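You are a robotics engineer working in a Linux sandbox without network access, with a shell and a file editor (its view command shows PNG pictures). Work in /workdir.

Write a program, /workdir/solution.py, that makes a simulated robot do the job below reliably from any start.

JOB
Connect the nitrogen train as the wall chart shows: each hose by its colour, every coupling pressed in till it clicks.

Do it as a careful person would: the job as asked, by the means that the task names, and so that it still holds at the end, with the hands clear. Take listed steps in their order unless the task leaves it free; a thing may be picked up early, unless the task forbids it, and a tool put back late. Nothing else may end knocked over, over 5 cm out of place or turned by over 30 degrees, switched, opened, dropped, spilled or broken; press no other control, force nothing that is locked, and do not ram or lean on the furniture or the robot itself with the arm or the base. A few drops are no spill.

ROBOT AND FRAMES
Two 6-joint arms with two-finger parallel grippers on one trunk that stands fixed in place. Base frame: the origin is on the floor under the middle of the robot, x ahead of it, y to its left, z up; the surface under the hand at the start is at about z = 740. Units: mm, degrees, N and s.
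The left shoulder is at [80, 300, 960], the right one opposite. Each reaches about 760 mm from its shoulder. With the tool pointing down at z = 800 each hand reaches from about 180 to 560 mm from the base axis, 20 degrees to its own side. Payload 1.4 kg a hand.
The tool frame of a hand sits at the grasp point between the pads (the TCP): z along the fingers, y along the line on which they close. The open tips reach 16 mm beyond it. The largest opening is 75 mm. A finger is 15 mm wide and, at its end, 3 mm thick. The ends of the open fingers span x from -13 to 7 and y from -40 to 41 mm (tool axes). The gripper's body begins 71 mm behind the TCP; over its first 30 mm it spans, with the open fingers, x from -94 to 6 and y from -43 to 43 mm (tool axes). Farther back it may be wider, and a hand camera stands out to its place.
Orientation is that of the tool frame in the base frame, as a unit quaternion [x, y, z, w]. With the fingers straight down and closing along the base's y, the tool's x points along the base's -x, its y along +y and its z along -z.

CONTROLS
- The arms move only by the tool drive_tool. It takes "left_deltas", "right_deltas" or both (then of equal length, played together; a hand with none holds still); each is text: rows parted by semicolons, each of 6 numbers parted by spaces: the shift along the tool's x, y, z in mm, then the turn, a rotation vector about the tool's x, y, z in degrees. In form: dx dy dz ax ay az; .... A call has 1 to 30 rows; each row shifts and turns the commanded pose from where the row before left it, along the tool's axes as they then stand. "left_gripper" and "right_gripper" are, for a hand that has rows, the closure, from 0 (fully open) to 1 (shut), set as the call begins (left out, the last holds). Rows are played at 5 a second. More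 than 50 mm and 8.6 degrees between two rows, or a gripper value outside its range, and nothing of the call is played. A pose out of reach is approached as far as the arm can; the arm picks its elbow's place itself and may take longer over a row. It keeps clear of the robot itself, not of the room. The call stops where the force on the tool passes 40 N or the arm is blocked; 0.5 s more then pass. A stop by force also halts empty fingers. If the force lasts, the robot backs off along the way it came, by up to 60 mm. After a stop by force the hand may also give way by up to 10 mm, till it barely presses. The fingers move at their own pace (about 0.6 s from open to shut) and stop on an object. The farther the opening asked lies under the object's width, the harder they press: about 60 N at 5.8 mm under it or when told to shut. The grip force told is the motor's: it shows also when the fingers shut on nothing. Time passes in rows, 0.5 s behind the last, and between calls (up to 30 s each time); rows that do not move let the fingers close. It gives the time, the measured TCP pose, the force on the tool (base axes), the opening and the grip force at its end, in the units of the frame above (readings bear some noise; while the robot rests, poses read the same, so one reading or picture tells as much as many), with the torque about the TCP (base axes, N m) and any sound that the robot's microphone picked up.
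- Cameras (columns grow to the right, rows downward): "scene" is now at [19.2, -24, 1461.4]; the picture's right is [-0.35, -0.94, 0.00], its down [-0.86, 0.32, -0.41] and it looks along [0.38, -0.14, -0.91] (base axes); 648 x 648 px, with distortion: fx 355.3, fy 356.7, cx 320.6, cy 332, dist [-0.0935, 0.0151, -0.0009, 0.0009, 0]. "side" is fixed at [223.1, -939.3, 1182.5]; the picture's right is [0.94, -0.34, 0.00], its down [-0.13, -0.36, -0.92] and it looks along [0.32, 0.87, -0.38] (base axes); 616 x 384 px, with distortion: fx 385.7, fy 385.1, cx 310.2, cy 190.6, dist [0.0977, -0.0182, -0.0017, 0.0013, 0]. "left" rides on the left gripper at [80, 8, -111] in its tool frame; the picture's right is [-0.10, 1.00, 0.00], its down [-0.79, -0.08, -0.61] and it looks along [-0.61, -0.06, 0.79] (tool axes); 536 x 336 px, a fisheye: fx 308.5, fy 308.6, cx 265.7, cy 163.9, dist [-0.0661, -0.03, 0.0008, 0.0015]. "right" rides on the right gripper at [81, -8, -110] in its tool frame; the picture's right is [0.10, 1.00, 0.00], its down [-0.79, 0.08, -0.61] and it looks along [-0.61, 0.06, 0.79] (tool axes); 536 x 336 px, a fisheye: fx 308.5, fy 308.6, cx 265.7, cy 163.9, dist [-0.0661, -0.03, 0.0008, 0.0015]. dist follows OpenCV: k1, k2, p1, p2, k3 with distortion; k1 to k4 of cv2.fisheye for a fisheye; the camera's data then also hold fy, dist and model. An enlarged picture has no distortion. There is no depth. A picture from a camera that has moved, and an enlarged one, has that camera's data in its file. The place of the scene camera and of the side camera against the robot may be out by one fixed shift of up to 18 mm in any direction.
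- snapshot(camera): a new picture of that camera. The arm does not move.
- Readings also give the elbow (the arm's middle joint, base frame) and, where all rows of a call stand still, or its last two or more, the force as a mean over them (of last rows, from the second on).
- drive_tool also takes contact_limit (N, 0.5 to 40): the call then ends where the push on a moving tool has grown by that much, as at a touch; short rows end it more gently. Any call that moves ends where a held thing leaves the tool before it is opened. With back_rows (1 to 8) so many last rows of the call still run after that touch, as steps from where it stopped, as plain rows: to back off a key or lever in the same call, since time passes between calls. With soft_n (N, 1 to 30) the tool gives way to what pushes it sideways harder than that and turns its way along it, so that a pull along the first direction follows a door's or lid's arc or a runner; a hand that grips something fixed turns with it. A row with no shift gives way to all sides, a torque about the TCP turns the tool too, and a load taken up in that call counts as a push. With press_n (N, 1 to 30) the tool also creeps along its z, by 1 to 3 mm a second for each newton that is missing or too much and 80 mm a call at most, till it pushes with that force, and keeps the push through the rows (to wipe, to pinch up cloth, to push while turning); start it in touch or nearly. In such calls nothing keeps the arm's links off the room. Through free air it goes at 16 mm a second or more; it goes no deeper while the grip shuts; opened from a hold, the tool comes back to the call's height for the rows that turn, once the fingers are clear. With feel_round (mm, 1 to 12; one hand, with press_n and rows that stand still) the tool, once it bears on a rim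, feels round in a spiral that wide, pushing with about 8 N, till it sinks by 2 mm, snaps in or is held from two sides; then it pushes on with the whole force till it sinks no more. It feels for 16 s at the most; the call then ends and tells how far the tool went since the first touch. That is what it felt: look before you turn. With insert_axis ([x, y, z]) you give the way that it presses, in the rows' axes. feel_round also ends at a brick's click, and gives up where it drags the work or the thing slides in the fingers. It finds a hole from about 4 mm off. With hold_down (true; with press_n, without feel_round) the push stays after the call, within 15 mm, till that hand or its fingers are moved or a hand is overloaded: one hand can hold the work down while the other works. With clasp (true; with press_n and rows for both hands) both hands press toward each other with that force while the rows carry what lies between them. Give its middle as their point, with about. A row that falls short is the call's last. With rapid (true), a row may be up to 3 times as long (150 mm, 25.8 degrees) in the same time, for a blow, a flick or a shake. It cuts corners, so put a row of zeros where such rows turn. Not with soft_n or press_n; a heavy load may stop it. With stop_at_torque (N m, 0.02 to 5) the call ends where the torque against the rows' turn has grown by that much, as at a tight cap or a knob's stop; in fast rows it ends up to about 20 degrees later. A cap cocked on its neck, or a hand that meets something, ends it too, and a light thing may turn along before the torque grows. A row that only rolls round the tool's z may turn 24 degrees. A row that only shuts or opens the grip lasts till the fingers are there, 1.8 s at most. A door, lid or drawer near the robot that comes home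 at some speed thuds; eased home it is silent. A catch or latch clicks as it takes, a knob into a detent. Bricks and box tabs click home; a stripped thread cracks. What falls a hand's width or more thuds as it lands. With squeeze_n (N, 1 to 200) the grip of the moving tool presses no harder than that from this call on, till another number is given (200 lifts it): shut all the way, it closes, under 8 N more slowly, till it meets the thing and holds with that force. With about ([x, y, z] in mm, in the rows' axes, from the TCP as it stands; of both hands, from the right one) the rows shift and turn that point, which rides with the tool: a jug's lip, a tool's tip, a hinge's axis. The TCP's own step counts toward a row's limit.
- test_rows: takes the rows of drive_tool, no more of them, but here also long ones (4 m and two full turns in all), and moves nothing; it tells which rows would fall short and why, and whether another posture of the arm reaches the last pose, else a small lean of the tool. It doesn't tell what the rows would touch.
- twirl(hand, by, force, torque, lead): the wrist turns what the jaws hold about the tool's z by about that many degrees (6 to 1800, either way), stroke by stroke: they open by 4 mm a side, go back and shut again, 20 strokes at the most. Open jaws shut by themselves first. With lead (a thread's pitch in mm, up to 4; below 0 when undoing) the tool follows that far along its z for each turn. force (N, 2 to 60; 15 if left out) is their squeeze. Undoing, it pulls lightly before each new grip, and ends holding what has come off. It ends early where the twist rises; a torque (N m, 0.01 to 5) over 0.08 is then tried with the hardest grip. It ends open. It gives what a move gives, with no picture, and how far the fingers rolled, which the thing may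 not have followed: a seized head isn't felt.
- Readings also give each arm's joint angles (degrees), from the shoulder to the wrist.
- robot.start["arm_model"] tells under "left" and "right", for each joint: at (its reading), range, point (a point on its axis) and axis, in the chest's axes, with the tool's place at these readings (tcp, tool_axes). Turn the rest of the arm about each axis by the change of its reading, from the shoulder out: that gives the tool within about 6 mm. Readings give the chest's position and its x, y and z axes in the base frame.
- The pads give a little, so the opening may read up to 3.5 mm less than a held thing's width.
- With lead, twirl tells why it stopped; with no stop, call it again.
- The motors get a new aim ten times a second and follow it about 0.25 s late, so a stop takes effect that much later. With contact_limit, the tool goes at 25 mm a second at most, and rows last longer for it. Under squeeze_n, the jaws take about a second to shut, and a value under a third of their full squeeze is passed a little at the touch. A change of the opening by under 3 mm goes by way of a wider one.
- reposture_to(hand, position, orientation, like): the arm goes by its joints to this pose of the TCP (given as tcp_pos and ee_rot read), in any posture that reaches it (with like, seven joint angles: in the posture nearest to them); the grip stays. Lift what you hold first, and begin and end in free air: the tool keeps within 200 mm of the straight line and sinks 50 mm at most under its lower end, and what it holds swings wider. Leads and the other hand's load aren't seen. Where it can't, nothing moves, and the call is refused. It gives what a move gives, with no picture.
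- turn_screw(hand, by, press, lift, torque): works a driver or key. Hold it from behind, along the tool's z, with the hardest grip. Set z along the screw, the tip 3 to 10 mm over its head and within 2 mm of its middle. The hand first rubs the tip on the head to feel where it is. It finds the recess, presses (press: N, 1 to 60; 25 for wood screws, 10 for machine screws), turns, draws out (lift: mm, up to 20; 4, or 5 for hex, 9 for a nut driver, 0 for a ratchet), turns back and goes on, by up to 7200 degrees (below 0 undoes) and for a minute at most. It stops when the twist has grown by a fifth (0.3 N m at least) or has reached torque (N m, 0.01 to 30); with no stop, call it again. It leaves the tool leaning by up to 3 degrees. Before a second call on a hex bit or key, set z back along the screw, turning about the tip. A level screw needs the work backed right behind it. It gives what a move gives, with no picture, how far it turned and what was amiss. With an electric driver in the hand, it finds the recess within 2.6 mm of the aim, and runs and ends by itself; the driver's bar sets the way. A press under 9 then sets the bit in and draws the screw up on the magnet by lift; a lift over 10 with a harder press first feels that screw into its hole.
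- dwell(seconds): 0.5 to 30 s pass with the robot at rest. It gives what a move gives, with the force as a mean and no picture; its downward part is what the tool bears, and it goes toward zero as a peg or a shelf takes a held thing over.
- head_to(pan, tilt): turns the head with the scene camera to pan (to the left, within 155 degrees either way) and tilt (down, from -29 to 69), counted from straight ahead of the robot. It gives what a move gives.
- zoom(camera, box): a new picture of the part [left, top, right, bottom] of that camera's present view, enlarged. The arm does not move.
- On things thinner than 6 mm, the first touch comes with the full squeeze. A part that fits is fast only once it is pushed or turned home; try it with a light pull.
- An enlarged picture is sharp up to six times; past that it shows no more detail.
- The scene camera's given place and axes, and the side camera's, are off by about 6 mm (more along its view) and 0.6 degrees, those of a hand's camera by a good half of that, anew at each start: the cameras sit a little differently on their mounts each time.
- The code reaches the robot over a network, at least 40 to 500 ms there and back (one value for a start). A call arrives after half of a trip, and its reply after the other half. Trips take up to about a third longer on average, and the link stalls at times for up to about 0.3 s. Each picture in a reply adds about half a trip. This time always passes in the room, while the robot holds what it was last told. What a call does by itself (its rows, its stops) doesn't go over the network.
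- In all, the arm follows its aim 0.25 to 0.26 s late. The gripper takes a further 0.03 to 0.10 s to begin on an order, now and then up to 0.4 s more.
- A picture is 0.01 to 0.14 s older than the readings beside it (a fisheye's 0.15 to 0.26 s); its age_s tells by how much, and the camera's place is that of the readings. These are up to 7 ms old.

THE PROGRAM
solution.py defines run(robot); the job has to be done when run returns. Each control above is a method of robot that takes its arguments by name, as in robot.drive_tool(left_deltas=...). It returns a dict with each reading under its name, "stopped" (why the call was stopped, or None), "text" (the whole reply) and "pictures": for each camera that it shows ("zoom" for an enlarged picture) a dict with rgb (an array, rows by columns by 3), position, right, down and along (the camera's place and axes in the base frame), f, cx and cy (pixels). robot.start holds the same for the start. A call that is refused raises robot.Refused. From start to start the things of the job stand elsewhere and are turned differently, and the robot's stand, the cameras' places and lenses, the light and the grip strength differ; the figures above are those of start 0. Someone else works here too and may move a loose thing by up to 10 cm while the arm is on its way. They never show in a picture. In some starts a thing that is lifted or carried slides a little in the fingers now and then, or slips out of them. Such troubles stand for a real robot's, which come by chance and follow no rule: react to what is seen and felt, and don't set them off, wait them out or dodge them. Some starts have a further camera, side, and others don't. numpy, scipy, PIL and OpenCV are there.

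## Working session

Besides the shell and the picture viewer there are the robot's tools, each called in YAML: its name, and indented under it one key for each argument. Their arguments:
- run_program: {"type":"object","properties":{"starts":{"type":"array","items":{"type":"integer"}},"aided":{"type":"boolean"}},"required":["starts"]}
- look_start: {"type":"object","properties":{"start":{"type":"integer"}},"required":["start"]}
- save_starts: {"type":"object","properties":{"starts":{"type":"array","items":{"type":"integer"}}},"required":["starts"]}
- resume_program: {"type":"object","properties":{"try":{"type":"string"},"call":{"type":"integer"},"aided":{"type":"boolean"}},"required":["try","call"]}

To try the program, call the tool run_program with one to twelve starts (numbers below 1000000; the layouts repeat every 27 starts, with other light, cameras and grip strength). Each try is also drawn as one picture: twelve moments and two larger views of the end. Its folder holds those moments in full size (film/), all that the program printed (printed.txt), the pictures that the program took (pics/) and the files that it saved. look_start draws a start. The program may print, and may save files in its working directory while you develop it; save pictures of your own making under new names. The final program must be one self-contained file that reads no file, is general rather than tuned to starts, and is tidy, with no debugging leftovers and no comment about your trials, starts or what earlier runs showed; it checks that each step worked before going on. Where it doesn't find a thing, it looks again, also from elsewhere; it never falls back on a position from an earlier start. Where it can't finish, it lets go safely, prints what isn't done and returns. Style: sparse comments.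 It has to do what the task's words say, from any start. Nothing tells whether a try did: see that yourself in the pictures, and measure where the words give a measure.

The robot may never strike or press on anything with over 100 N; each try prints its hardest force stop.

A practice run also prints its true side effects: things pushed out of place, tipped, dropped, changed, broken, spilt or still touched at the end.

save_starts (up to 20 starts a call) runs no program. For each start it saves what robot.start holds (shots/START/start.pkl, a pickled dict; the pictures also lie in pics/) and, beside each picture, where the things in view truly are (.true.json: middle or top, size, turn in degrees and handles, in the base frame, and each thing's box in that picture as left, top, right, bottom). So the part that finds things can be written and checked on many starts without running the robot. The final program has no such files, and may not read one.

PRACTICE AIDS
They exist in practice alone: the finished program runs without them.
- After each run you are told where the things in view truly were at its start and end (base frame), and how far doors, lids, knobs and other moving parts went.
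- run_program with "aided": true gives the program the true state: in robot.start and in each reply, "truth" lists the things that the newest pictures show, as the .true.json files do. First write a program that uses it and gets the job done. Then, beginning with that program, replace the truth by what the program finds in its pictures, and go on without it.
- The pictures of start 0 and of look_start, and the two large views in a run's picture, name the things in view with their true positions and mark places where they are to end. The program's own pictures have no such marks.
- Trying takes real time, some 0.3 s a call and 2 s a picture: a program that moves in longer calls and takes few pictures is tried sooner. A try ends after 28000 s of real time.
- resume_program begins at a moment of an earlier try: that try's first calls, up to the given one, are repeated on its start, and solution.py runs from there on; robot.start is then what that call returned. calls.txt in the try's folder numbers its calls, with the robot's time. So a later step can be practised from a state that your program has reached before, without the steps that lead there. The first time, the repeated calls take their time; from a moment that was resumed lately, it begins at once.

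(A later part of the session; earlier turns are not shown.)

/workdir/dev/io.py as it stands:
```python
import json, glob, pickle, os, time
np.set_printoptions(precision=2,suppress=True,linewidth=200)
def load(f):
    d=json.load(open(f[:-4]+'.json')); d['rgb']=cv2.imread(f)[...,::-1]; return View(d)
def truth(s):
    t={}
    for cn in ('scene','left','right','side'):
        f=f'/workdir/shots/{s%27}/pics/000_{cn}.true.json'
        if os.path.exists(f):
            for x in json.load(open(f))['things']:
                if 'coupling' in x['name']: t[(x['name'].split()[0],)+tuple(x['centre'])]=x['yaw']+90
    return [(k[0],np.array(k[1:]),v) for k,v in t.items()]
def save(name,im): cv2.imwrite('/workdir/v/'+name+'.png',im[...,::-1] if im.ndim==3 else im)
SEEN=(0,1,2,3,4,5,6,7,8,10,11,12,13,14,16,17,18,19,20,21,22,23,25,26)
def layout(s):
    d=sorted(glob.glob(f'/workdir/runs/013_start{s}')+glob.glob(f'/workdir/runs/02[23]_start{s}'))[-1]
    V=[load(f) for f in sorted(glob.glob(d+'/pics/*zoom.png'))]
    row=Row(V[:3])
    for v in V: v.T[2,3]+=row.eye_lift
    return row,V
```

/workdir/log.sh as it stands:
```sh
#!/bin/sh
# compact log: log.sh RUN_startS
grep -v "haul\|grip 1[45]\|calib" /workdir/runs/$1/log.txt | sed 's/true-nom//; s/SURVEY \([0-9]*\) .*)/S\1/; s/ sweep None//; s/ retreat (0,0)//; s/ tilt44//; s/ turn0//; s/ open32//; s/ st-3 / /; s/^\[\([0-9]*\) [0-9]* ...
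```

```bash
cd /workdir && cat src/h_job.py dev/hook.py
```

```text
MOST_STEPS = 50


class Job:
    def __init__(self, robot):
        self.link = Link(robot)
        self.hands = [Hand(self.link, side) for side in ("left", "right")]
        self.row, self.whole, self.wanted = None, None, {}
        self.clicked, self.pressed, self.setbacks = set(), Counter(), Counter()
        self.tried, self.doubted = [], []

    def park(self, hand):
        if np.abs(hand.aim - hand.rest).max() > 3:
            self.travel(hand, hand.rest)
        hand.anchor()

    def travel(self, hand, goal, **options):
        """Takes an empty hand through free air, by way of a drawn-in posture where the direct way is tight."""
        def room(q):
            points = apply(hand.tool(q), outline(40))
            return min(np.min(self.row.ahead(points[points[:, 2] < 960]), initial=99), points[:, 2].min() - PORT_Z)

        start = hand.joints()
        hand.local = np.zeros(6)
        waypoints = [goal]
        if self.row is not None:
            least = min(room(start), room(goal), 30) - 2
            drawn_in = [np.r_[q[0], hand.rest[1:]] for q in (start, goal)]
            ways = [[goal], [drawn_in[1], goal], [drawn_in[0], goal], [*drawn_in, goal]]
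            rooms = [min(room(q) for a, b in zip([start, *way], way) for q in np.linspace(a, b, 12)) for way in ways]
            waypoints = ways[int(np.argmax(np.minimum(rooms, least)))]
        path = [q for a, b in zip([start, *waypoints], waypoints) for q in hand.between(a, b, 38, 6.5)]
        hand.follow(path, 48, **options)

    def scene(self, points, half):
        """Enlarged scene pictures round the points, each about half millimetres to either side."""
        views = []
        for point in points:
            pixels = half * self.whole.f[0] / apply(inv(self.whole.T), point)[2]
            views.append(self.link.zoom("scene", self.whole, self.whole.project(point), pixels))
            views[-1].T[2, 3] += self.row.eye_lift if self.row else 0
        return views

    def read_room(self):
        """Finds the ports and reads the chart, with the head turned elsewhere if need be."""
        for pan, tilt in ((-8, 58), (-8, 52), (-20, 60), (4, 60)):
            self.link("head_to", pan=pan, tilt=tilt)
            self.whole, self.row = self.link.snapshot("scene"), None
            try:
                faces = self.scene([np.array([480.0, y, PORT_Z]) for y in (330, -60, -450)], 230)
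                self.row = Row(faces)
                for view in faces:
                    view.T[2, 3] += self.row.eye_lift
                wall = self.scene([apply(self.row.T, [WALL, self.row.y.mean(), 1030])], 380)
                self.wanted = read_chart(wall, faces, self.row)
                return
            except Trouble as trouble:
                print(f"{trouble}; looking again")
        raise Trouble("the ports and the chart could not be read")

    def calibrate(self, hand):
        outer = self.row.ports[0 if hand.sign > 0 else -1, 1]
        hand.row, shots = self.row, []
        for extra in (0, 1, 2):
            for share, ahead, z, yaw, tilt in ((0.95, 185, 870, 10, 0), (0.85, 125, 860, 0, 30), (0.65, 95, 825, 30, 44),
                                               (0.1, 95, 830, 0, 46), (0.25, 130, 850, -35, 35), (0.4, 180, 860, -10, 3),
                                               (0.7, 175, 840, -15, 0), (0.6, 90, 825, -30, 44)):
                place = [self.row.T[0, 3] - ahead - 8 * extra, share * outer + hand.sign * 22 * extra, z + 10 * extra]
                q = hand.solve(pose(attitude(hand.sign * yaw, tilt), place))
                if q is not None:
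                    self.travel(hand, q, **{f"{hand.side}_gripper": 0})
                    shots.append((hand.joints(), hand.snapshot()))
            if hand.calibrate(shots):
                return self.park(hand)
        raise Trouble(f"the {hand.side} hand's camera could not be calibrated")

    def close_looks(self):
        """The bench as the hands' cameras show it from above."""
        benches = []
        for hand in self.hands:
            for share in (0.25, 0.75):
                y = self.row.y.mean() + hand.sign * share * np.ptp(self.row.y) / 2
                if (q := hand.solve(pose(attitude(0, 0), apply(self.row.T, [-190, y, 985])))) is not None:
                    self.travel(hand, q, **{f"{hand.side}_gripper": 0})
                    benches.append(Bench([hand.snapshot()], self.row))
            self.park(hand)
        return benches

    def survey(self):
        """Looks at the bench and the ports with both hands out of the way, and from close by for a missing hose."""
        for hand in self.hands:
            self.park(hand)
        span = np.linspace(self.row.y[0] - 40, self.row.y[-1] + 40, 3)
        bench = Bench(self.scene([apply(self.row.T, [-120, y, AXIS_Z]) for y in span], 215), self.row)
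        hoses, taken, close_looks = {}, set(), cache(self.close_looks)
        for colour, ports in self.wanted.items():
            seated = [end for port in ports
                      if (end := bench.in_port(port, colour)).score > (0.5 if port in self.clicked else 0.7)]
            taken.update(end.port for end in seated)
            if hose := Tracer(bench, colour).hose(seated) or max(
                    filter(None, (Tracer(other, colour).hose(seated) for other in close_looks())),
                    key=lambda hose: hose.score, default=None):
                hoses[colour] = hose
        self.clicked &= taken
        return Planner(bench, hoses, self.wanted, self.hands, self.tried)

    def confirm(self, grasp):
        """Checks with the hand's camera that a coupling still lies there, unless two surveys agree that it does."""
        end = grasp.coupling
        if end.port is None and end.score and not any(np.abs(gap(T, end.T)).max() < 5 for T in self.doubted):
            seen = end.seen_in(grasp.hand.zoom(end.place, 60))
            if seen.score < 0.5 or np.any(np.abs(gap(np.eye(4), inv(end.T) @ seen.T)[[0, 1, 5]]) > [7, 4, 10]):
                self.doubted.append(end.T)
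                return False
        return True

    def pick(self, grasp):
        """Takes hold of a coupling or its hose. Returns False if the bench needs another look first."""
        hand, T = grasp.hand, grasp.tool()
        opening = grasp.opening if grasp.sweep is None else 1.5
        self.travel(hand, hand.solve(raised(T, 55), margin=0), **{f"{hand.side}_gripper": 1 - grasp.opening / 75})
        hand.locate()
        if not self.confirm(grasp):
            return False
        if grasp.sweep is not None:
            hand.move(grasp.tool(grasp.sweep, 52), step=15, **{f"{hand.side}_gripper": 1 - opening / 75})
            hand.move(grasp.tool(grasp.sweep, 17), raised(T, 17), step=7)
            hand.grip(grasp.opening)
        hand.move(raised(T, 14), step=15)
        hand.settle(raised(T, 13), [2.5, 2, 3], APEX)
        hand.move(raised(T, 0.7), step=5)
        if np.any(np.abs(hand.settle(T, [2.5, 2.5, 1.2], APEX, tries=5)) > ([9, 6, 9] if grasp.on_hose() else [6, 6, 3.5])):
            raise Trouble(f"the fingers did not get down beside the {grasp.coupling.colour} coupling")
        width = hand.grip(0, squeeze_n=20 if grasp.on_hose() else 200)
        if not (2 < width < 11 if grasp.on_hose() else 11 < width < 18.5):
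            raise Trouble(f"the fingers missed the {grasp.coupling.colour} coupling")
        return True

    def carry(self, grasp, poses):
        held = inv(grasp.held())
        grasp.hand.haul([T @ held for T in poses], min(6 + 3 * self.setbacks[grasp.coupling.colour], 12))

    def plug(self, grasp, port, route, last):
        held = grasp.held()
        if last:
            # The hose of a second end comes down from its port and lifts the coupling's rear.
            held = held @ pose(rot([0, 3, 0]), [0, 0, 1.0])
        self.carry(grasp, route)
        if not Insertion(grasp.hand, held, port).seek():
            grasp.hand.move(*(T @ inv(grasp.held()) for T in route[::-1]), raised(grasp.tool(), 3), step=17)
            raise Trouble(f"the {grasp.coupling.colour} coupling did not click")
        self.clicked.add(port)

    def press_in(self, grasp):
        """Presses home a coupling that sticks in its port."""
        port = grasp.coupling.port
        insertion = Insertion(grasp.hand, grasp.held(), port)
        insertion.offset = insertion.off_axis()
        self.link.sounds.clear()
        insertion.press_home(3, PUSHES[:1] if port in self.clicked else PUSHES)
        if self.link.heard("snap", "click"):
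            self.clicked.add(port)

    def release(self, hand, opening):
        with suppress(Trouble):
            hand.aim_here()
        with suppress(Trouble):
            hand.grip(opening)
        with suppress(Trouble):
            T = hand.tool()
            hand.move(nudged(T, np.r_[max(0, PORT_Z + 65 - T[2, 3]) * UP - 12 * self.row.inward, 0, 0, 0]), step=15)

    def unseated(self, planner):
        """The couplings in ports that have not clicked, or that stand out."""
        return [end for hose in planner.hoses.values() for end in hose.ends if end.port is not None
                and (self.pressed[end.port] < 2 and self.row.depth(end.T) < 9.3 if end.port in self.clicked
                     else self.pressed[end.port] < 4)]

    def step(self, planner):
        """Makes one move. Returns False if there is none to make."""
        for end in self.unseated(planner):
            self.pressed[end.port] += 1
            if grasp := planner.for_pressing(end):
                return self.perform(grasp, self.press_in)
        if not (move := planner.next_move(self.setbacks, 150) or planner.next_move(self.setbacks, 400)):
            return False
        grasp, goal = move
        if np.ndim(goal):
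            return self.perform(grasp, self.lay, planner.route_to_spot(grasp, goal))
        last = len(planner.hoses[grasp.coupling.colour].loose) == 1
        return self.perform(grasp, self.plug, goal, planner.route_to_port(grasp, goal), last)

    def lay(self, grasp, route):
        self.carry(grasp, route)
        self.setbacks[grasp.coupling.colour] += 0.5

    def perform(self, grasp, action, *arguments):
        try:
            if not self.pick(grasp):
                return True
            action(grasp, *arguments)
        except Trouble as trouble:
            print(f"{trouble}; trying again")
            self.setbacks[grasp.coupling.colour] += 1
            self.tried.append(grasp)
        self.release(grasp.hand, grasp.opening)
        return True

    def work(self):
        for hand in self.hands:
            self.park(hand)
        self.read_room()
        for hand in self.hands:
            self.calibrate(hand)
        idle = 0
        for _ in range(MOST_STEPS):
            try:
                planner = self.survey()
                idle = 0 if self.step(planner) else idle + 1
                if idle > 2 or idle and not self.undone():
                    return
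            except Trouble as trouble:
                print(f"{trouble}; drawing back")
                self.draw_back()
        self.survey()

    def draw_back(self):
        """Opens the hands and parks them."""
        for hand in self.hands:
            if self.row is not None and hand.tool()[2, 3] < PORT_Z + 50:
                self.release(hand, 30)
            with suppress(Trouble):
                self.park(hand)

    def undone(self):
        return [colour for colour, ports in self.wanted.items() if not self.clicked.issuperset(ports)]


def run(robot):
    job = Job(robot)
    try:
        job.work()
    except Trouble as trouble:
        print(trouble)
    job.draw_back()
    if not job.wanted:
        print("Not done: no hose is connected.")
    elif job.undone():
        print("Not done: these hoses are not fully connected:", ", ".join(job.undone()))
    else:
        print("Done: every coupling has clicked into the port that the chart names.")


# ---- dev logging ----
import pickle, time, os, sys
np.set_printoptions(precision=1, suppress=True, linewidth=200)
DEV = dict(truth=[], n=0, shots=[], job=None, off=np.zeros(3), benches=[], notes=[])
def _true(colour, near):
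    c = [t for t in DEV['truth'] if t['name'] == colour + ' coupling']
    if not c: return None
    t = min(c, key=lambda t: np.linalg.norm(np.array(t['centre']) + DEV['off'] - near))
    return np.r_[np.array(t['centre']) + DEV['off'], wrap(t['yaw'] + 90), t['tilt'] - 90]
LOG = open('log.txt', 'w', buffering=1)
_print = print
def print(*a, **k): _print(*a, file=LOG)
def _say(*a): print('[%d %.0fs]' % (DEV['n'], DEV['job'].link.now['time']), *a)
def _wrap(cls, name, after=None, before=None):
    f = getattr(cls, name)
    def g(self, *a, **k):
        if before: before(self, *a, **k)
        n = DEV['n']; r = f(self, *a, **k); DEV['calls'] = DEV['n'] - n
        if after: after(self, r, *a, **k)
        return r
    setattr(cls, name, g)
def _call(self, r, name, **k):
    DEV['n'] += 1
    if r.get('truth'): DEV['truth'] = r['truth']
    if r.get('stopped') or 'out of reach' in r['text'] and name != 'test_rows' or r.get('heard') not in (None, '', 'snap'):
        _say('  !', r.get('heard'), r.get('stopped'), [v for k, v in r.items() if 'out of reach' in k])
def _state(self, *a, **k):
    j = DEV['job']
    hands = [{a: (list(b) if isinstance(b, list) else b) for a, b in h.__dict__.items() if a not in ('link', 'row', 'whole')} for h in j.hands]
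    g = DEV.get('g')
    DEV.setdefault('states', {})[DEV['n']] = dict(hands=hands, row=j.row and dict(j.row.__dict__), off=DEV['off'],
        job={a: (b.copy() if hasattr(b, 'copy') else b) for a, b in j.__dict__.items() if a not in ('link', 'hands', 'row', 'whole', 'tried')},
        whole=getattr(j, 'whole', None) and j.whole.__dict__,
        g=g and dict(g.__dict__, hand=g.hand.side, coupling=dict(g.coupling.__dict__)))
def _make(cls, d):
    o = cls.__new__(cls); o.__dict__.update(d); return o
def restore(robot, run, n):
    st = pickle.load(open('/workdir/shots/%d/start.pkl' % (int(run.split('start')[1]) % 27), 'rb'))
    S = pickle.load(open('/workdir/runs/%s/states.pkl' % run, 'rb'))[n]
    now = robot.start; job = DEV['job'] = Job(type('R', (), dict(start=st, Refused=KeyError))); job.link.robot, job.link.now = robot, now
    job.__dict__.update(S['job']); job.row = _make(Row, S['row']); job.whole = _make(View, S['whole']); DEV['n'] = n; DEV['off'] = S['off']; DEV['benches'].append(0)
    DEV['truth'] = now.get('truth', [])
    for h, d in zip(job.hands, S['hands']): h.__dict__.update(d); h.row = job.row
    if S['g']: DEV['g'] = _make(Grasp, dict(S['g'], hand=job.hands[S['g']['hand'] == 'right'], coupling=_make(Coupling, S['g']['coupling'])))
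    return job
_wrap(Link, '__call__', _call, _state)
def _rowxy(row, c): x, y, _ = apply(inv(row.T), c.place); return -x, y, wrap(c.heading - row.yaw)
def draw(p, g=None, route=()):
    im = p.bench.image.copy(); px = lambda P: np.int32(16 * p.bench.pixels(P))
    for h in p.hoses.values():
        for q in px(h.line)[::2]: cv2.circle(im, tuple(map(int, q)), 12, (255, 255, 255), -1, cv2.LINE_AA, 4)
    if g:
        P = flat(np.array([g.frame[:3, 3]] + [T[:3, 3] for T in route]))
        cv2.polylines(im, [px(P)], False, (255, 0, 255), 1, cv2.LINE_AA, 4); cv2.circle(im, tuple(map(int, px(P)[0])), 160, (255, 0, 255), 1, cv2.LINE_AA, 4)
        if len(route): cv2.polylines(im, [px(flat(apply(route[-1], [[-18, 0, 0], [30, 0, 0]])))], False, (0, 255, 255), 2, cv2.LINE_AA, 4)
        if g.sweep is not None: cv2.polylines(im, [px(flat(apply(g.frame, [[0, 0, 0], [g.sweep.real, g.sweep.imag, 0]])))], False, (255, 128, 0), 2, cv2.LINE_AA, 4)
    return im
def _bench(g=None, route=()):
    im = draw(DEV['p'], g, route); cv2.putText(im, str(len(DEV['benches'])), (130, 325), 0, 0.9, (255, 255, 0), 2)
    cv2.imwrite('bench%02d.jpg' % len(DEV['benches']), im[..., ::-1])
def _survey(self, p, *a):
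    ends = [c for h in p.hoses.values() for c in h.ends]; loose = [c for c in ends if c.port is None]
    if not DEV['benches'] and DEV['truth']:
        for _ in range(2):
            DEV['off'][:2] += np.median([(c.place + 6 * c.T[:3, 0] - _true(c.colour, c.place)[:3])[:2] for c in loose], 0)
    DEV['benches'].append(0); DEV['p'] = p; _bench()
    _say('SURVEY', len(DEV['benches']), ' '.join('%s(%.0f,%.0f,%.0f%s)' % (c.colour[:3], *_rowxy(self.row, c), '|%.2f' % c.score if c.score < 0.8 else '') for c in loose),
         ' '.join('%d:%.1f' % (c.port, self.row.depth(c.T)) + ('|%.2f' % c.score if c.score < 0.75 else '') for c in ends if c.port is not None),
         'MISSING %s' % (set(self.wanted) - set(p.hoses)) if len(p.hoses) < 5 else '')
_wrap(Job, 'survey', _survey)
def _c(z): return 'None' if z is None else '(%.0f,%.0f)' % (z.real, z.imag)
def _g(g): return '%s %s(%.0f,%.0f,%.0f) st%.0f tilt%.0f turn%.0f open%.0f cost%.0f sweep %s retreat %s' % (g.hand.side, g.coupling.colour, *_rowxy(g.hand.row, g.coupling), g.station, g.tilt, g.turn, g.opening, g.cost, _c(g.sweep), _c(g.retreat))
def _perform(self, g, action, *a):
    route = next((x for x in a if isinstance(x, list)), ()); DEV['g'] = g; _bench(g, route); DEV['pull'] = []; DEV['pr'] = []
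    name = 'LAY' if action.__name__ == 'lay' else 'PLUG' if a else 'PRESS'; DEV['notes'].append(name)
    _say(name, _g(g), *[x for x in a if not isinstance(x, list)], 'route', len(route))
_wrap(Job, 'perform', before=_perform)
def _inhand(hand):
    g = DEV['g']; B = hand.tool() @ g.held(); t = _true(g.coupling.colour, B[:3, 3])
    if t is None: return ''
    return 'true-nom', inv(B)[:3, :3] @ (t[:3] - apply(B, [6, 0, 0])), 'yaw %.0f pitch %.0f' % (wrap(t[3] - np.degrees(np.arctan2(B[1, 0], B[0, 0]))), -t[4] - np.degrees(np.arcsin(B[2, 0])))
def _settle(self, miss, T, tol, point=(0, 0, 0), **k):
    DEV['miss'] = miss
    if np.any(np.abs(miss) > 2 * np.array(tol)): _say('   settle', DEV['calls'], miss, 'load', self.load)
_wrap(Arm, 'settle', _settle)
_wrap(Arm, 'grip', lambda self, w, o, **k: o == 0 and _say('   grip', w, 'miss', DEV['miss'], *_inhand(self)))
_wrap(Arm, 'weigh', lambda self, r: DEV.setdefault('pull', []).append(self.pull))
_haul = Arm.haul
def haul(self, *a):
    DEV['pull'] = []
    try: _haul(self, *a)
    finally: _say('   haul', np.array(DEV['pull']), *_inhand(self))
Arm.haul = haul
def _press(self, r, *stages):
    DEV['pr'].append('%.0fN:%.1f' % (max(F for T, F in stages), r))
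_wrap(Insertion, 'push', _press)
def _probe(self, tried):
    _say('   probe', self.port, '%.1f,%.1f -> %.1f,%.1f' % (self.offset.real, self.offset.imag, tried.real, tried.imag), ' '.join(DEV['pr']), 'pull %.1f' % DEV['p0'], *DEV['h0'], 'SNAP' * self.hand.link.heard('snap')); DEV['pr'] = []
def _p0(self): DEV['p0'] = self.hand.pull; DEV['h0'] = _inhand(self.hand)
_wrap(Insertion, 'probe', _probe, _p0)
_wrap(Job, 'press_in', lambda self, r, g: _say('   pressed', ' '.join(DEV['pr']), self.link.sounds))
def _seen(self, c, view):
    d = gap(np.eye(4), inv(self.T) @ c.T)[[0, 1, 5]]
    if c.score < 0.75 or np.any(np.abs(d) > [4, 2.5, 6]): _say('   seen %.2f' % c.score, d)
_wrap(Coupling, 'seen_in', _seen)
_wrap(Hand, 'calibrate', lambda self, ok, shots: _say('calib', self.side, ok, len(shots), [len(s[0]) for s in self.sightings], self.errors))
_wrap(Hand, 'locate', lambda self, v: np.abs(self.local).max() > 2.5 and _say('   locate', len(self.sightings[-1][0]), self.local))
def finish(job, t):
    sys.stdout.flush(); pickle.dump(DEV['states'], open('states.pkl', 'wb'))
    for f in (_say, _print): f('clicked', len(job.clicked), 'setbacks', {k: v for k, v in job.setbacks.items() if v}, 'steps', len(DEV['notes']), 'real', round(time.time() - t))
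_run = run
_wrap(Job, '__init__', lambda self, r, *a: DEV.update(job=self))
def run(robot):
    t = time.time()
    try: _run(robot)
    finally: finish(DEV['job'], t)
```

```bash
cd /workdir && ./log.sh 028_start49 170 | head -70; cat dev/t18.py; cat dev/t16.py; ls dev; ls runs | tail -20
```

```text
47 S1  
48 LAY right black(87,-556,-21) cost-4 route 4
64 S2  
65 LAY right green(42,-388,1) cost-1 route 4
82 S3  
82 PLUG right yellow(155,-398,23) st-6 cost3 4 False route 4
100    probe 4 0.0,0.0 -> -1.1,2.1 3N:4.2 12N:12.3 21N:13.9 pull 0.3  [-1.6  1.   0.3] yaw -0 pitch -0 SNAP
106 S4 4:12.5 
106 PLUG right yellow(137,-502,-79) turn18 open36 cost7 7 True route 4
109    seen 0.96 [7.3 3.8 0. ]
113 S5 4:12.5 
113 PLUG right yellow(137,-502,-79) turn18 open36 cost7 7 True route 4
118    grip 13.4 miss [-0.3 -0.3  0.5]  [1.4 2.3 2. ] yaw -4 pitch 6
131    probe 7 -0.6,1.2 -> -0.6,0.0 3N:1.4 12N:5.7 21N:10.1 24N:11.6 pull 0.2  [3.7 0.9 2.3] yaw -4 pitch 6 SNAP
137 S6 4:12.5 7:12.0 
150 LAY right blue(99,-151,17) st-100 turn20 open22 cost56 route 4
160   ! None stopped in row 1 (right hand): the force on the tool passed its limit at 40 N (the readings are from after the stop) (hand on the robot's body); the commande
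the right arm: stopped in row 1 (right hand): the force on the tool passed its limit at 40 N (the readings are from after the stop) (hand on the robot's body); the comman
162   ! None None ["row 1 (row 1: the arm would meet the robot's body; short by 15.0 mm and 1.0 degrees)"]
167 S7 4:12.5 7:12.0 
168 PLUG right green(124,-387,-9) st1 cost1 5 False route 4
190    probe 5 -0.6,0.8 -> -3.1,1.2 3N:1.8 12N:2.8 0N:0.0 pull 0.5  [1.  1.2 0.4] yaw 1 pitch -2 
198    probe 5 1.3,0.6 -> -0.8,-0.8 3N:2.9 12N:10.0 21N:13.2 pull 1.3  [ 2.3 -0.7  0.9] yaw 0 pitch 0 SNAP
204 S8 4:12.5 7:12.0 5:12.0 
204 PLUG right green(74,-474,-35) cost-3 8 True route 6
227    probe 8 -0.7,0.3 -> -3.0,0.8 3N:3.7 12N:8.6 21N:11.7 24N:12.0 26N:16.0 pull 0.3  [ 1.   1.9 -0.2] yaw 0 pitch 0 SNAP
234 S9 4:12.5 7:12.5 5:12.0 8:12.0 
234 PLUG right black(135,-591,-25) cost-5 9 False route 4
252    probe 9 -1.2,0.4 -> 0.2,0.4 3N:2.9 12N:10.1 21N:13.5 pull 0.9  [3.8 1.4 0.8] yaw 1 pitch -1 SNAP
258 S10 4:12.5 7:12.0 5:12.0 8:12.0 9:12.5 
258 PLUG right black(128,-492,67) cost10 sweep (-8,0) retreat (-30,0) 6 True route 6
261    seen 0.70 [ 0.6 -2.5  6.5]
271    settle 5 [3.6 2.3 2.4] load [ 0.2  0.2  0.4  1.7  1.3 -0.1]
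286    probe 6 -0.9,0.4 -> -1.4,6.0 3N:10.1 12N:11.6 0N:9.5 pull 0.3  [-7.2  1.5 -1.6] yaw 1 pitch -0 
294    probe 6 -0.8,-1.8 -> -0.7,4.1 3N:10.4 12N:11.6 0N:9.4 pull 1.8  [-6.2 -0.5 -1.8] yaw 1 pitch -6 
302    probe 6 -0.9,-3.8 -> -1.2,2.5 3N:10.7 12N:18.4 21N:21.2 pull 1.1  [-6.9 -0.5 -1.3] yaw 0 pitch -6 SNAP
308 S11 4:12.5 7:12.0 5:12.0 8:12.0 6:11.5 9:12.5 
308 PLUG left red(65,-52,31) cost-6 1 False route 4
326    probe 1 0.0,0.0 -> -0.8,0.7 3N:2.6 12N:8.8 21N:13.3 pull 0.3  [-1.8  0.3  0.3] yaw 1 pitch -1 SNAP
333 S12 1:12.0 4:12.5 7:12.0 5:12.0 8:12.0 6:11.5 9:12.5 
333 PLUG left red(40,-88,-7) cost-5 3 True route 4
353    probe 3 -0.5,0.4 -> 0.9,-0.0 3N:3.0 12N:9.0 21N:12.6 pull 1.0  [-0.3  0.5  0.7] yaw 1 pitch -1 SNAP
359 S13 1:12.5 3:11.5 4:12.5 7:12.0 5:12.0 8:12.0 6:11.5 9:12.5 
359 LAY left blue(98,-151,17) cost-4 route 4
377 S14 1:12.5 3:12.0 4:12.5 7:12.0 5:12.0 8:12.0 6:11.5 9:12.5 
377 PLUG left blue(84,-188,-23) cost-3 2 False route 4
395    probe 2 0.0,0.2 -> -0.1,2.9 3N:5.7 12N:6.5 0N:4.6 pull 0.3  [-4.6 -0.2  0. ] yaw 0 pitch -1 
403    probe 2 0.1,-1.8 -> 0.4,1.5 3N:5.7 12N:13.1 21N:16.9 pull 1.7  [-4.9  2.1 -0.2] yaw 1 pitch -1 SNAP
409 S15 1:12.5 3:12.0 4:12.5 7:12.0 5:12.0 8:12.0 2:11.5 6:11.5 9:12.5 
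409 PLUG left blue(50,-62,19) cost-5 0 True route 6
432    probe 0 0.1,0.6 -> 0.3,0.4 3N:1.8 12N:8.0 21N:12.3 pull 1.3  [-1.4 -0.9  0.1] yaw 1 pitch -5 SNAP
438 SURVEY 16  1:12.0 3:12.0 4:12.5 7:12.0 5:11.5 8:12.0 0:12.0 2:11.5 6:11.5 9:12.5 
Done: every coupling has clicked into the port that the chart names.
438 clicked 10 setbacks {'black': 0.5, 'green': 0.5, 'blue': 1.5} steps 15 real 1476
# replan offline: t18.py RUN survey...
import glob, sys, os, re
os.chdir('/tmp')
for f in sorted(glob.glob('/workdir/src/*.py'))+['/workdir/dev/hook.py','/workdir/dev/io.py']: exec(open(f).read())
print=_print
Arm.spares_robot=lambda self,T: (T@self.mount())[0,3]>200 or (T@self.mount())[2,3]>815
def rebuild(run,k):
    d='/workdir/runs/'+run; n=int(re.search(r'\[(\d+) \d+s\] SURVEY %d '%k,open(d+'/log.txt').read()).group(1))
    S=pickle.load(open(d+'/states.pkl','rb')); n0=max(m for m in S if m<=n-1)
    st=pickle.load(open('/workdir/shots/%d/start.pkl'%(int(run.split('start')[1])%27),'rb'))
    job=restore(type('R',(),dict(start=st)),run,n0); job.tried=[]
    Z=[int(l.split()[0]) for l in open(d+'/calls.txt') if l.split()[-1]=='zoom']; F=sorted(glob.glob(d+'/pics/*_zoom.png'),key=lambda f:int(os.path.basename(f).split('_')[0]))
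    V=[load(f) for z,f in zip(Z,F) if n-3<z<=n]
    for v in V: v.T[2,3]+=job.row.eye_lift
    job.park=lambda h:None; job.scene=lambda *a:V
    return job,Job.survey(job)
if __name__=='__main__' and len(sys.argv)>2:
    ims=[]
    for a in sys.argv[1:]:
        if 'start' in a: run=a; continue
        job,p=rebuild(run,int(a)); t=time.time(); m=p.next_move(Counter(),150); g=None; route=()
        if m:
            g,goal=m; route=p.route_to_spot(g,goal) if np.ndim(goal) else p.route_to_port(g,goal)
            print(run,a,_g(g),'SPOT' if np.ndim(goal) else goal,len(route),{k[:3]:round(v) for k,v in p.ranking().items()},[round(c) for c,_ in p.options(g.coupling.colour)],'t%.1f'%(time.time()-t))
        im=draw(p,g,route); cv2.putText(im,run+':'+a,(120,330),0,0.8,(255,255,0),2); ims.append(im[:,110:-110])
    k=0.7 if len(ims)>4 else 1; n=3 if len(ims)>4 else 2
    ims=[cv2.resize(i,None,fx=k,fy=k,interpolation=cv2.INTER_AREA) for i in ims]; ims+=[ims[0]*0]*(-len(ims)%n)
    save('s',np.vstack([np.hstack(ims[i:i+n]) for i in range(0,len(ims),n)]))
# first planner move on all layouts, offline
import glob, sys, os
os.chdir('/tmp')
for f in sorted(glob.glob('/workdir/src/*.py'))+['/workdir/dev/hook.py','/workdir/dev/io.py']: exec(open(f).read())
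print=_print
Arm.spares_robot=lambda self,T: (T@self.mount())[0,3]>193 or (T@self.mount())[2,3]>800
W={"blue": (0, 2), "red": (1, 3), "yellow": (4, 7), "green": (5, 8), "black": (6, 9)}
ims=[]
for s in ([int(a) for a in sys.argv[1:]] or SEEN):
    row,V=layout(s); B=Bench(V[-3:],row)
    st=pickle.load(open(f'/workdir/shots/{s}/start.pkl','rb')); job=Job(type('R',(),dict(start=st)))
    for h in job.hands: h.row=row
    H={k:Tracer(B,k).hose([]) for k in W}; t=time.time()
    p=Planner(B,H,W,job.hands,[]); g,goal=p.next_move(Counter(),150); route=p.route_to_spot(g,goal) if np.ndim(goal) else p.route_to_port(g,goal)
    print(s,'x%.0f'%row.T[0,3],_g(g),'SPOT' if np.ndim(goal) else goal,len(route),{k[:3]:round(v) for k,v in p.ranking().items()},'t%.1f'%(time.time()-t))
    im=draw(p,g,route); cv2.putText(im,str(s),(140,330),0,0.8,(255,255,0),2); ims.append(im[:,110:-110])
ims=[cv2.resize(i,None,fx=0.7,fy=0.7,interpolation=cv2.INTER_AREA) for i in ims]; ims+=[ims[0]*0]*(-len(ims)%3)
for k in range(0,len(ims),12): save('ab'[k//12],np.vstack([np.hstack(ims[i:i+3]) for i in range(k,min(k+12,len(ims)),3)]))
base.py
e1.py
e2.py
e3.py
e4.py
e5.py
e6.py
e7.py
e8.py
ed.py
hook.py
io.py
src_v1
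stiff.py
t1.py
t10.py
t11.py
t12.py
t13.py
t14.py
t15.py
t16.py
t17.py
t18.py
t2.pkl
t2.py
t20.py
t21.py
t22.py
t23.py
t24.py
t3.py
t4.py
t5.py
t6.py
t7.py
t8.py
t9.py
x1.py
x2.py
x3.py
x4.py
x5.py
x6.py
x9.py
xlib.py
023_start26
024_start0
025_start0
025_start1
025_start3
025_start6
026_start0
027_start29
027_start31
027_start33
027_start34
028_start35
028_start39
028_start40
028_start44
028_start45
028_start47
028_start49
028_start50
029_start0
```

```bash
cd /workdir && python3 sheet.py 028_start49 && cat sheet.py && cat dev/t22.py
```

```text
import sys,glob,cv2,numpy as np
run=sys.argv[1]; fs=sorted(glob.glob(f'/workdir/runs/{run}/bench*.jpg'))
if len(sys.argv)>2: fs=[f for f in fs if int(sys.argv[2])<=int(f[-6:-4])<=int(sys.argv[3])]
k=0.68 if len(fs)>6 else 1.0; n=3 if len(fs)>6 else 2
ims=[cv2.resize(cv2.imread(f)[:,110:-110],None,fx=k,fy=k,interpolation=cv2.INTER_AREA) for f in fs]; ims+=[ims[0]*0]*(-len(ims)%n)
cv2.imwrite('/workdir/v/s.png',np.vstack([np.hstack(ims[i:i+n]) for i in range(0,len(ims),n)]))
# options per colour: t22.py RUN survey
import sys; A=sys.argv[1:]; sys.argv=sys.argv[:1]
exec(open('/workdir/dev/t18.py').read())
_say=lambda *a:None
job,p=rebuild(A[0],int(A[1])); p.dearest=400
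print({k:round(v) for k,v in p.ranking().items()})
for c in p.open:
    if len(A)>2 and c not in A[2:]: continue
    for cost,plan in p.options(c):
        m=plan(); print(c,round(cost),plan.func.__name__,m and _g(m[0]), m and (np.round(apply(inv(job.row.T),m[1][:3,3])[:2]) if np.ndim(m[1]) else m[1]))
```

View /workdir/v/s.png

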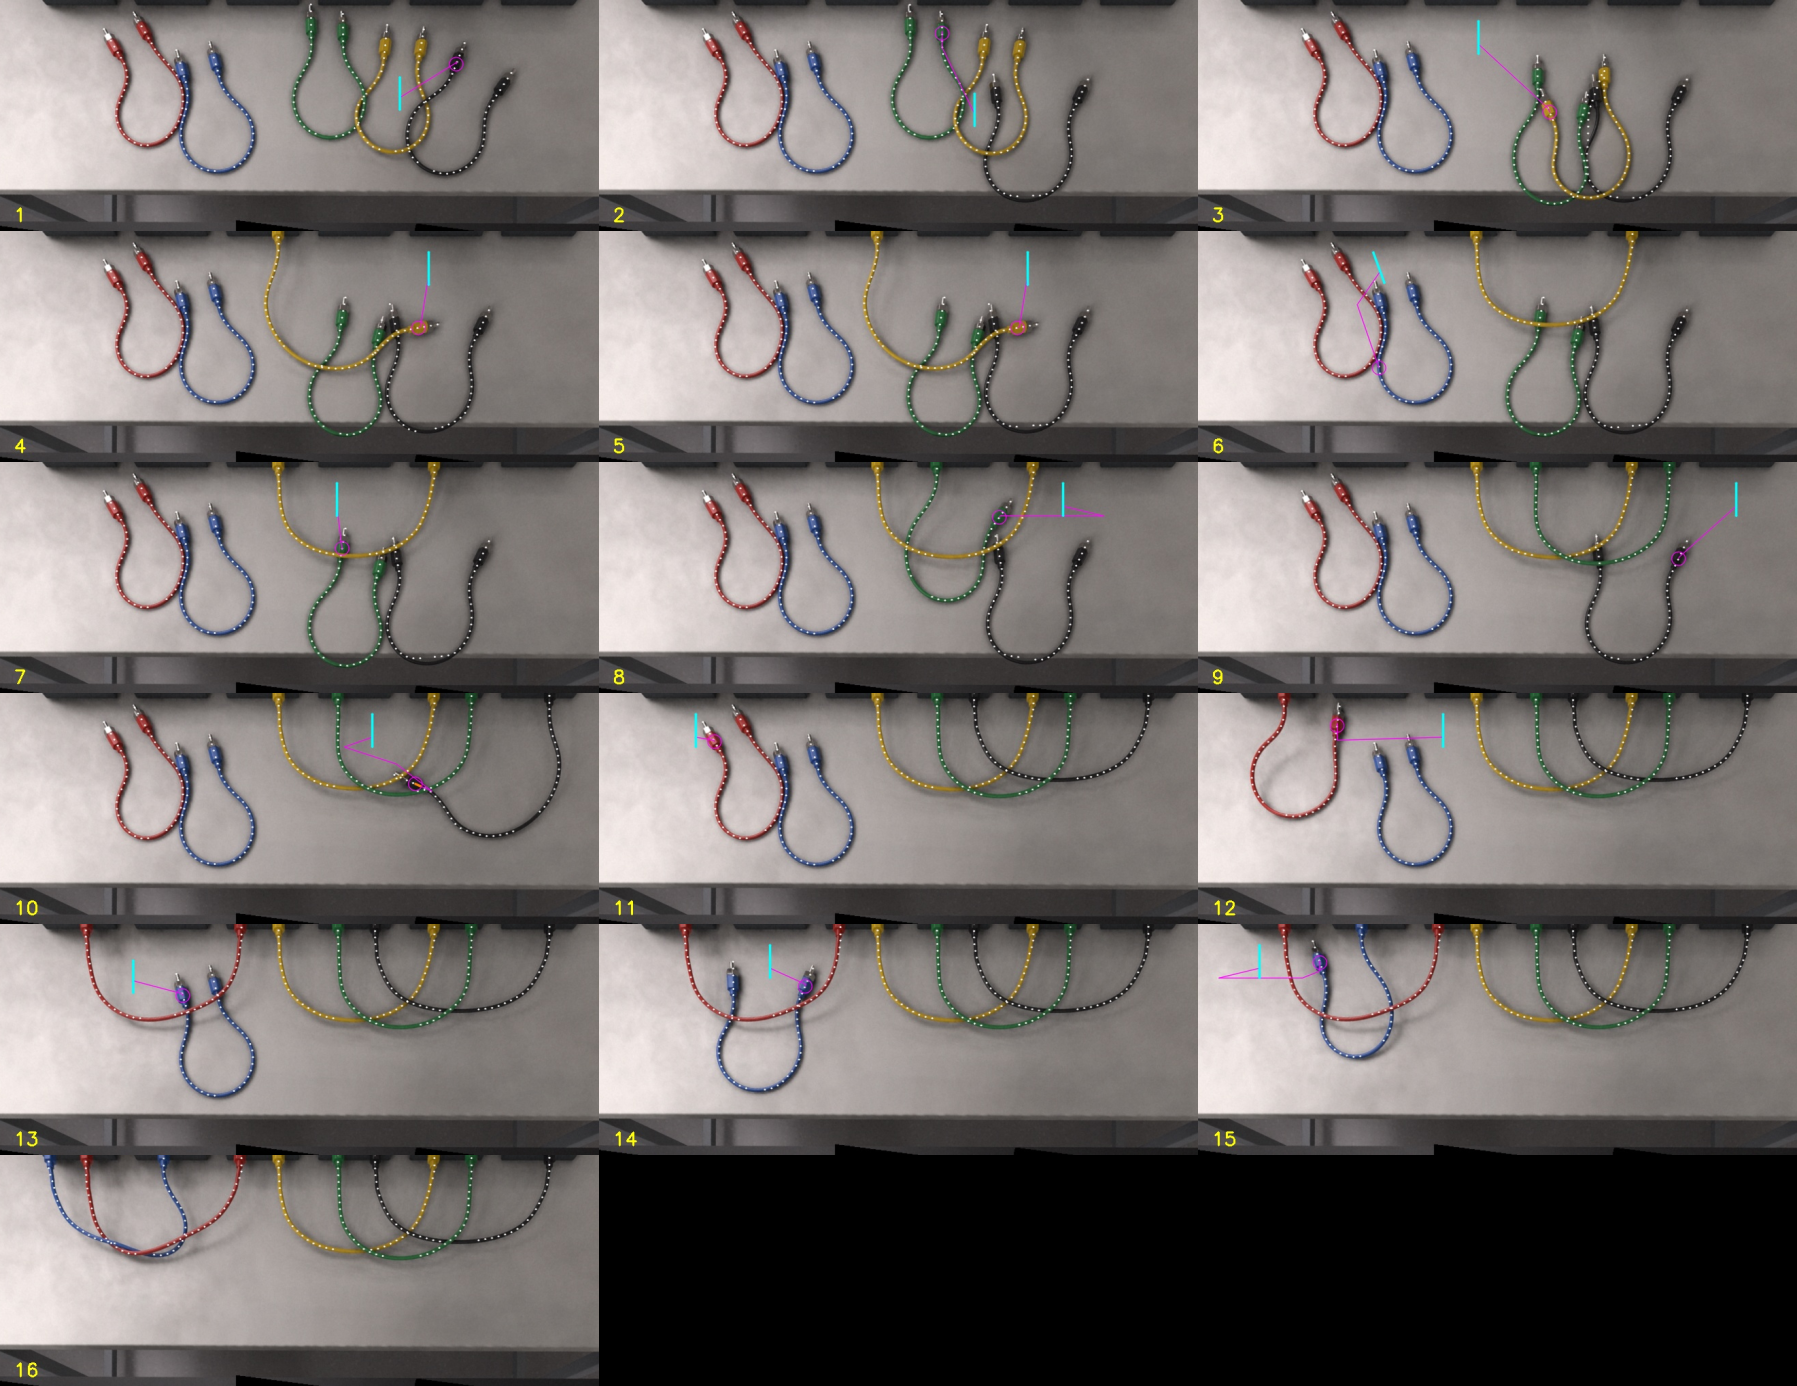

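```bash
cd /workdir && python3 dev/t22.py 028_start49 6; cat dev/t24.py | head -60
```

```text
{'red': 57, 'green': 39, 'blue': 39, 'black': 45}
red 1 for_plugging left red(65,-52,31) st-3 tilt44 turn0 open32 cost-6 sweep None retreat (0,0) 1
red 36 for_shifting left red(65,-52,31) st-3 tilt44 turn0 open32 cost-6 sweep None retreat (0,0) [-55. -28.]
red 71 for_drawing left red(65,-52,31) st-70 tilt30 turn0 open22 cost23 sweep None retreat (0,0) [-116.  -32.]
red 6 for_plugging left red(39,-94,31) st-3 tilt44 turn0 open32 cost-5 sweep None retreat (0,0) 3
red 41 for_shifting left red(39,-94,31) st-3 tilt44 turn0 open32 cost-5 sweep None retreat (0,0) [-67. -94.]
red 76 for_drawing right red(39,-94,31) st-100 tilt44 turn0 open22 cost137 sweep None retreat (0,0) [ -92. -109.]
green 0 for_plugging right green(124,-387,-9) st1 tilt44 turn0 open32 cost1 sweep None retreat (0,0) 5
green 35 for_shifting right green(124,-387,-9) st-3 tilt44 turn0 open32 cost3 sweep (0,0) retreat (0,0) [ -91. -387.]
green 70 for_drawing right green(124,-387,-9) st-70 tilt44 turn180 open22 cost26 sweep None retreat (0,0) [-165. -351.]
green 5 for_plugging right green(152,-441,-13) st-3 tilt44 turn0 open32 cost10 sweep (-0,-16) retreat (-21,-16) 8
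green 40 for_shifting right green(152,-441,-13) st-3 tilt44 turn0 open32 cost10 sweep (-0,-16) retreat (-21,-16) [-139. -417.]
green 75 for_drawing right green(152,-441,-13) st-135 tilt44 turn180 open22 cost51 sweep None retreat (0,0) [-187. -399.]
blue 7 for_plugging left blue(99,-151,17) st-6 tilt44 turn0 open32 cost96 sweep None retreat (0,0) 0
blue 42 for_shifting right blue(99,-151,17) st-100 tilt44 turn20 open22 cost56 sweep None retreat (0,0) [ -55. -151.]
blue 77 for_drawing left blue(99,-151,17) st-135 tilt15 turn0 open22 cost52 sweep None retreat (0,0) [-142. -185.]
blue 144 for_plugging left blue(86,-199,17) st-3 tilt44 turn0 open32 cost-3 sweep None retreat (0,0) 2
blue 49 for_shifting left blue(99,-151,17) st-100 tilt15 turn0 open15 cost71 sweep None retreat (0,0) [-139.  -91.]
blue 94 for_drawing left blue(86,-199,17) st-70 tilt44 turn0 open22 cost24 sweep None retreat (0,0) [-125. -237.]
black 71 for_plugging right black(138,-467,11) st-6 tilt44 turn0 open25 cost36 sweep (-8,0) retreat (-32,0) 6
black 106 for_shifting right black(138,-467,11) st-26 tilt30 turn0 open22 cost11 sweep None retreat (-33,0) [-127. -491.]
black 141 for_drawing right black(138,-467,11) st-70 tilt15 turn0 open22 cost28 sweep None retreat (0,0) [-189. -446.]
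black 7 for_plugging right black(135,-591,-25) st-3 tilt44 turn0 open32 cost-5 sweep None retreat (0,0) 9
black 42 for_shifting right black(135,-591,-25) st-3 tilt44 turn0 open32 cost-5 sweep None retreat (0,0) [-127. -615.]
black 77 for_drawing right black(135,-591,-25) st-70 tilt15 turn0 open22 cost25 sweep None retreat (0,0) [-189. -600.]
import sys; A=sys.argv[1:]; sys.argv=sys.argv[:1]
exec(open('/workdir/dev/t18.py').read())
E=[]
for d in sorted(glob.glob('/workdir/runs/02[578]_*/states.pkl')):
    S=pickle.load(open(d,'rb')); s=S[max(S)]
    if not s['row'] or 'start35' in d: continue
    x=s['row']['ports'][:,0].mean(); face=460+50*round((x-460)/50)
    for hd in s['hands']:
        h=_make(Hand,hd); h.local=np.zeros(6)
        for y in (50,300):
            T=level([340,h.sign*y,AXIS_Z],0)@holding(44); q=h.solve(T,margin=0); p=[98,0,-126]
            true=apply(T,p)[0]-(x-face)
            E.append([apply(h.chain(q),p)[0]-true, x-face, apply(h.chain(q+h.errors[:6]),p)[0]-true])
E=np.array(E); E=np.c_[E,E[:,:2].mean(1)]
print(E.mean(0),E.std(0),E.max(0),E.min(0))
```

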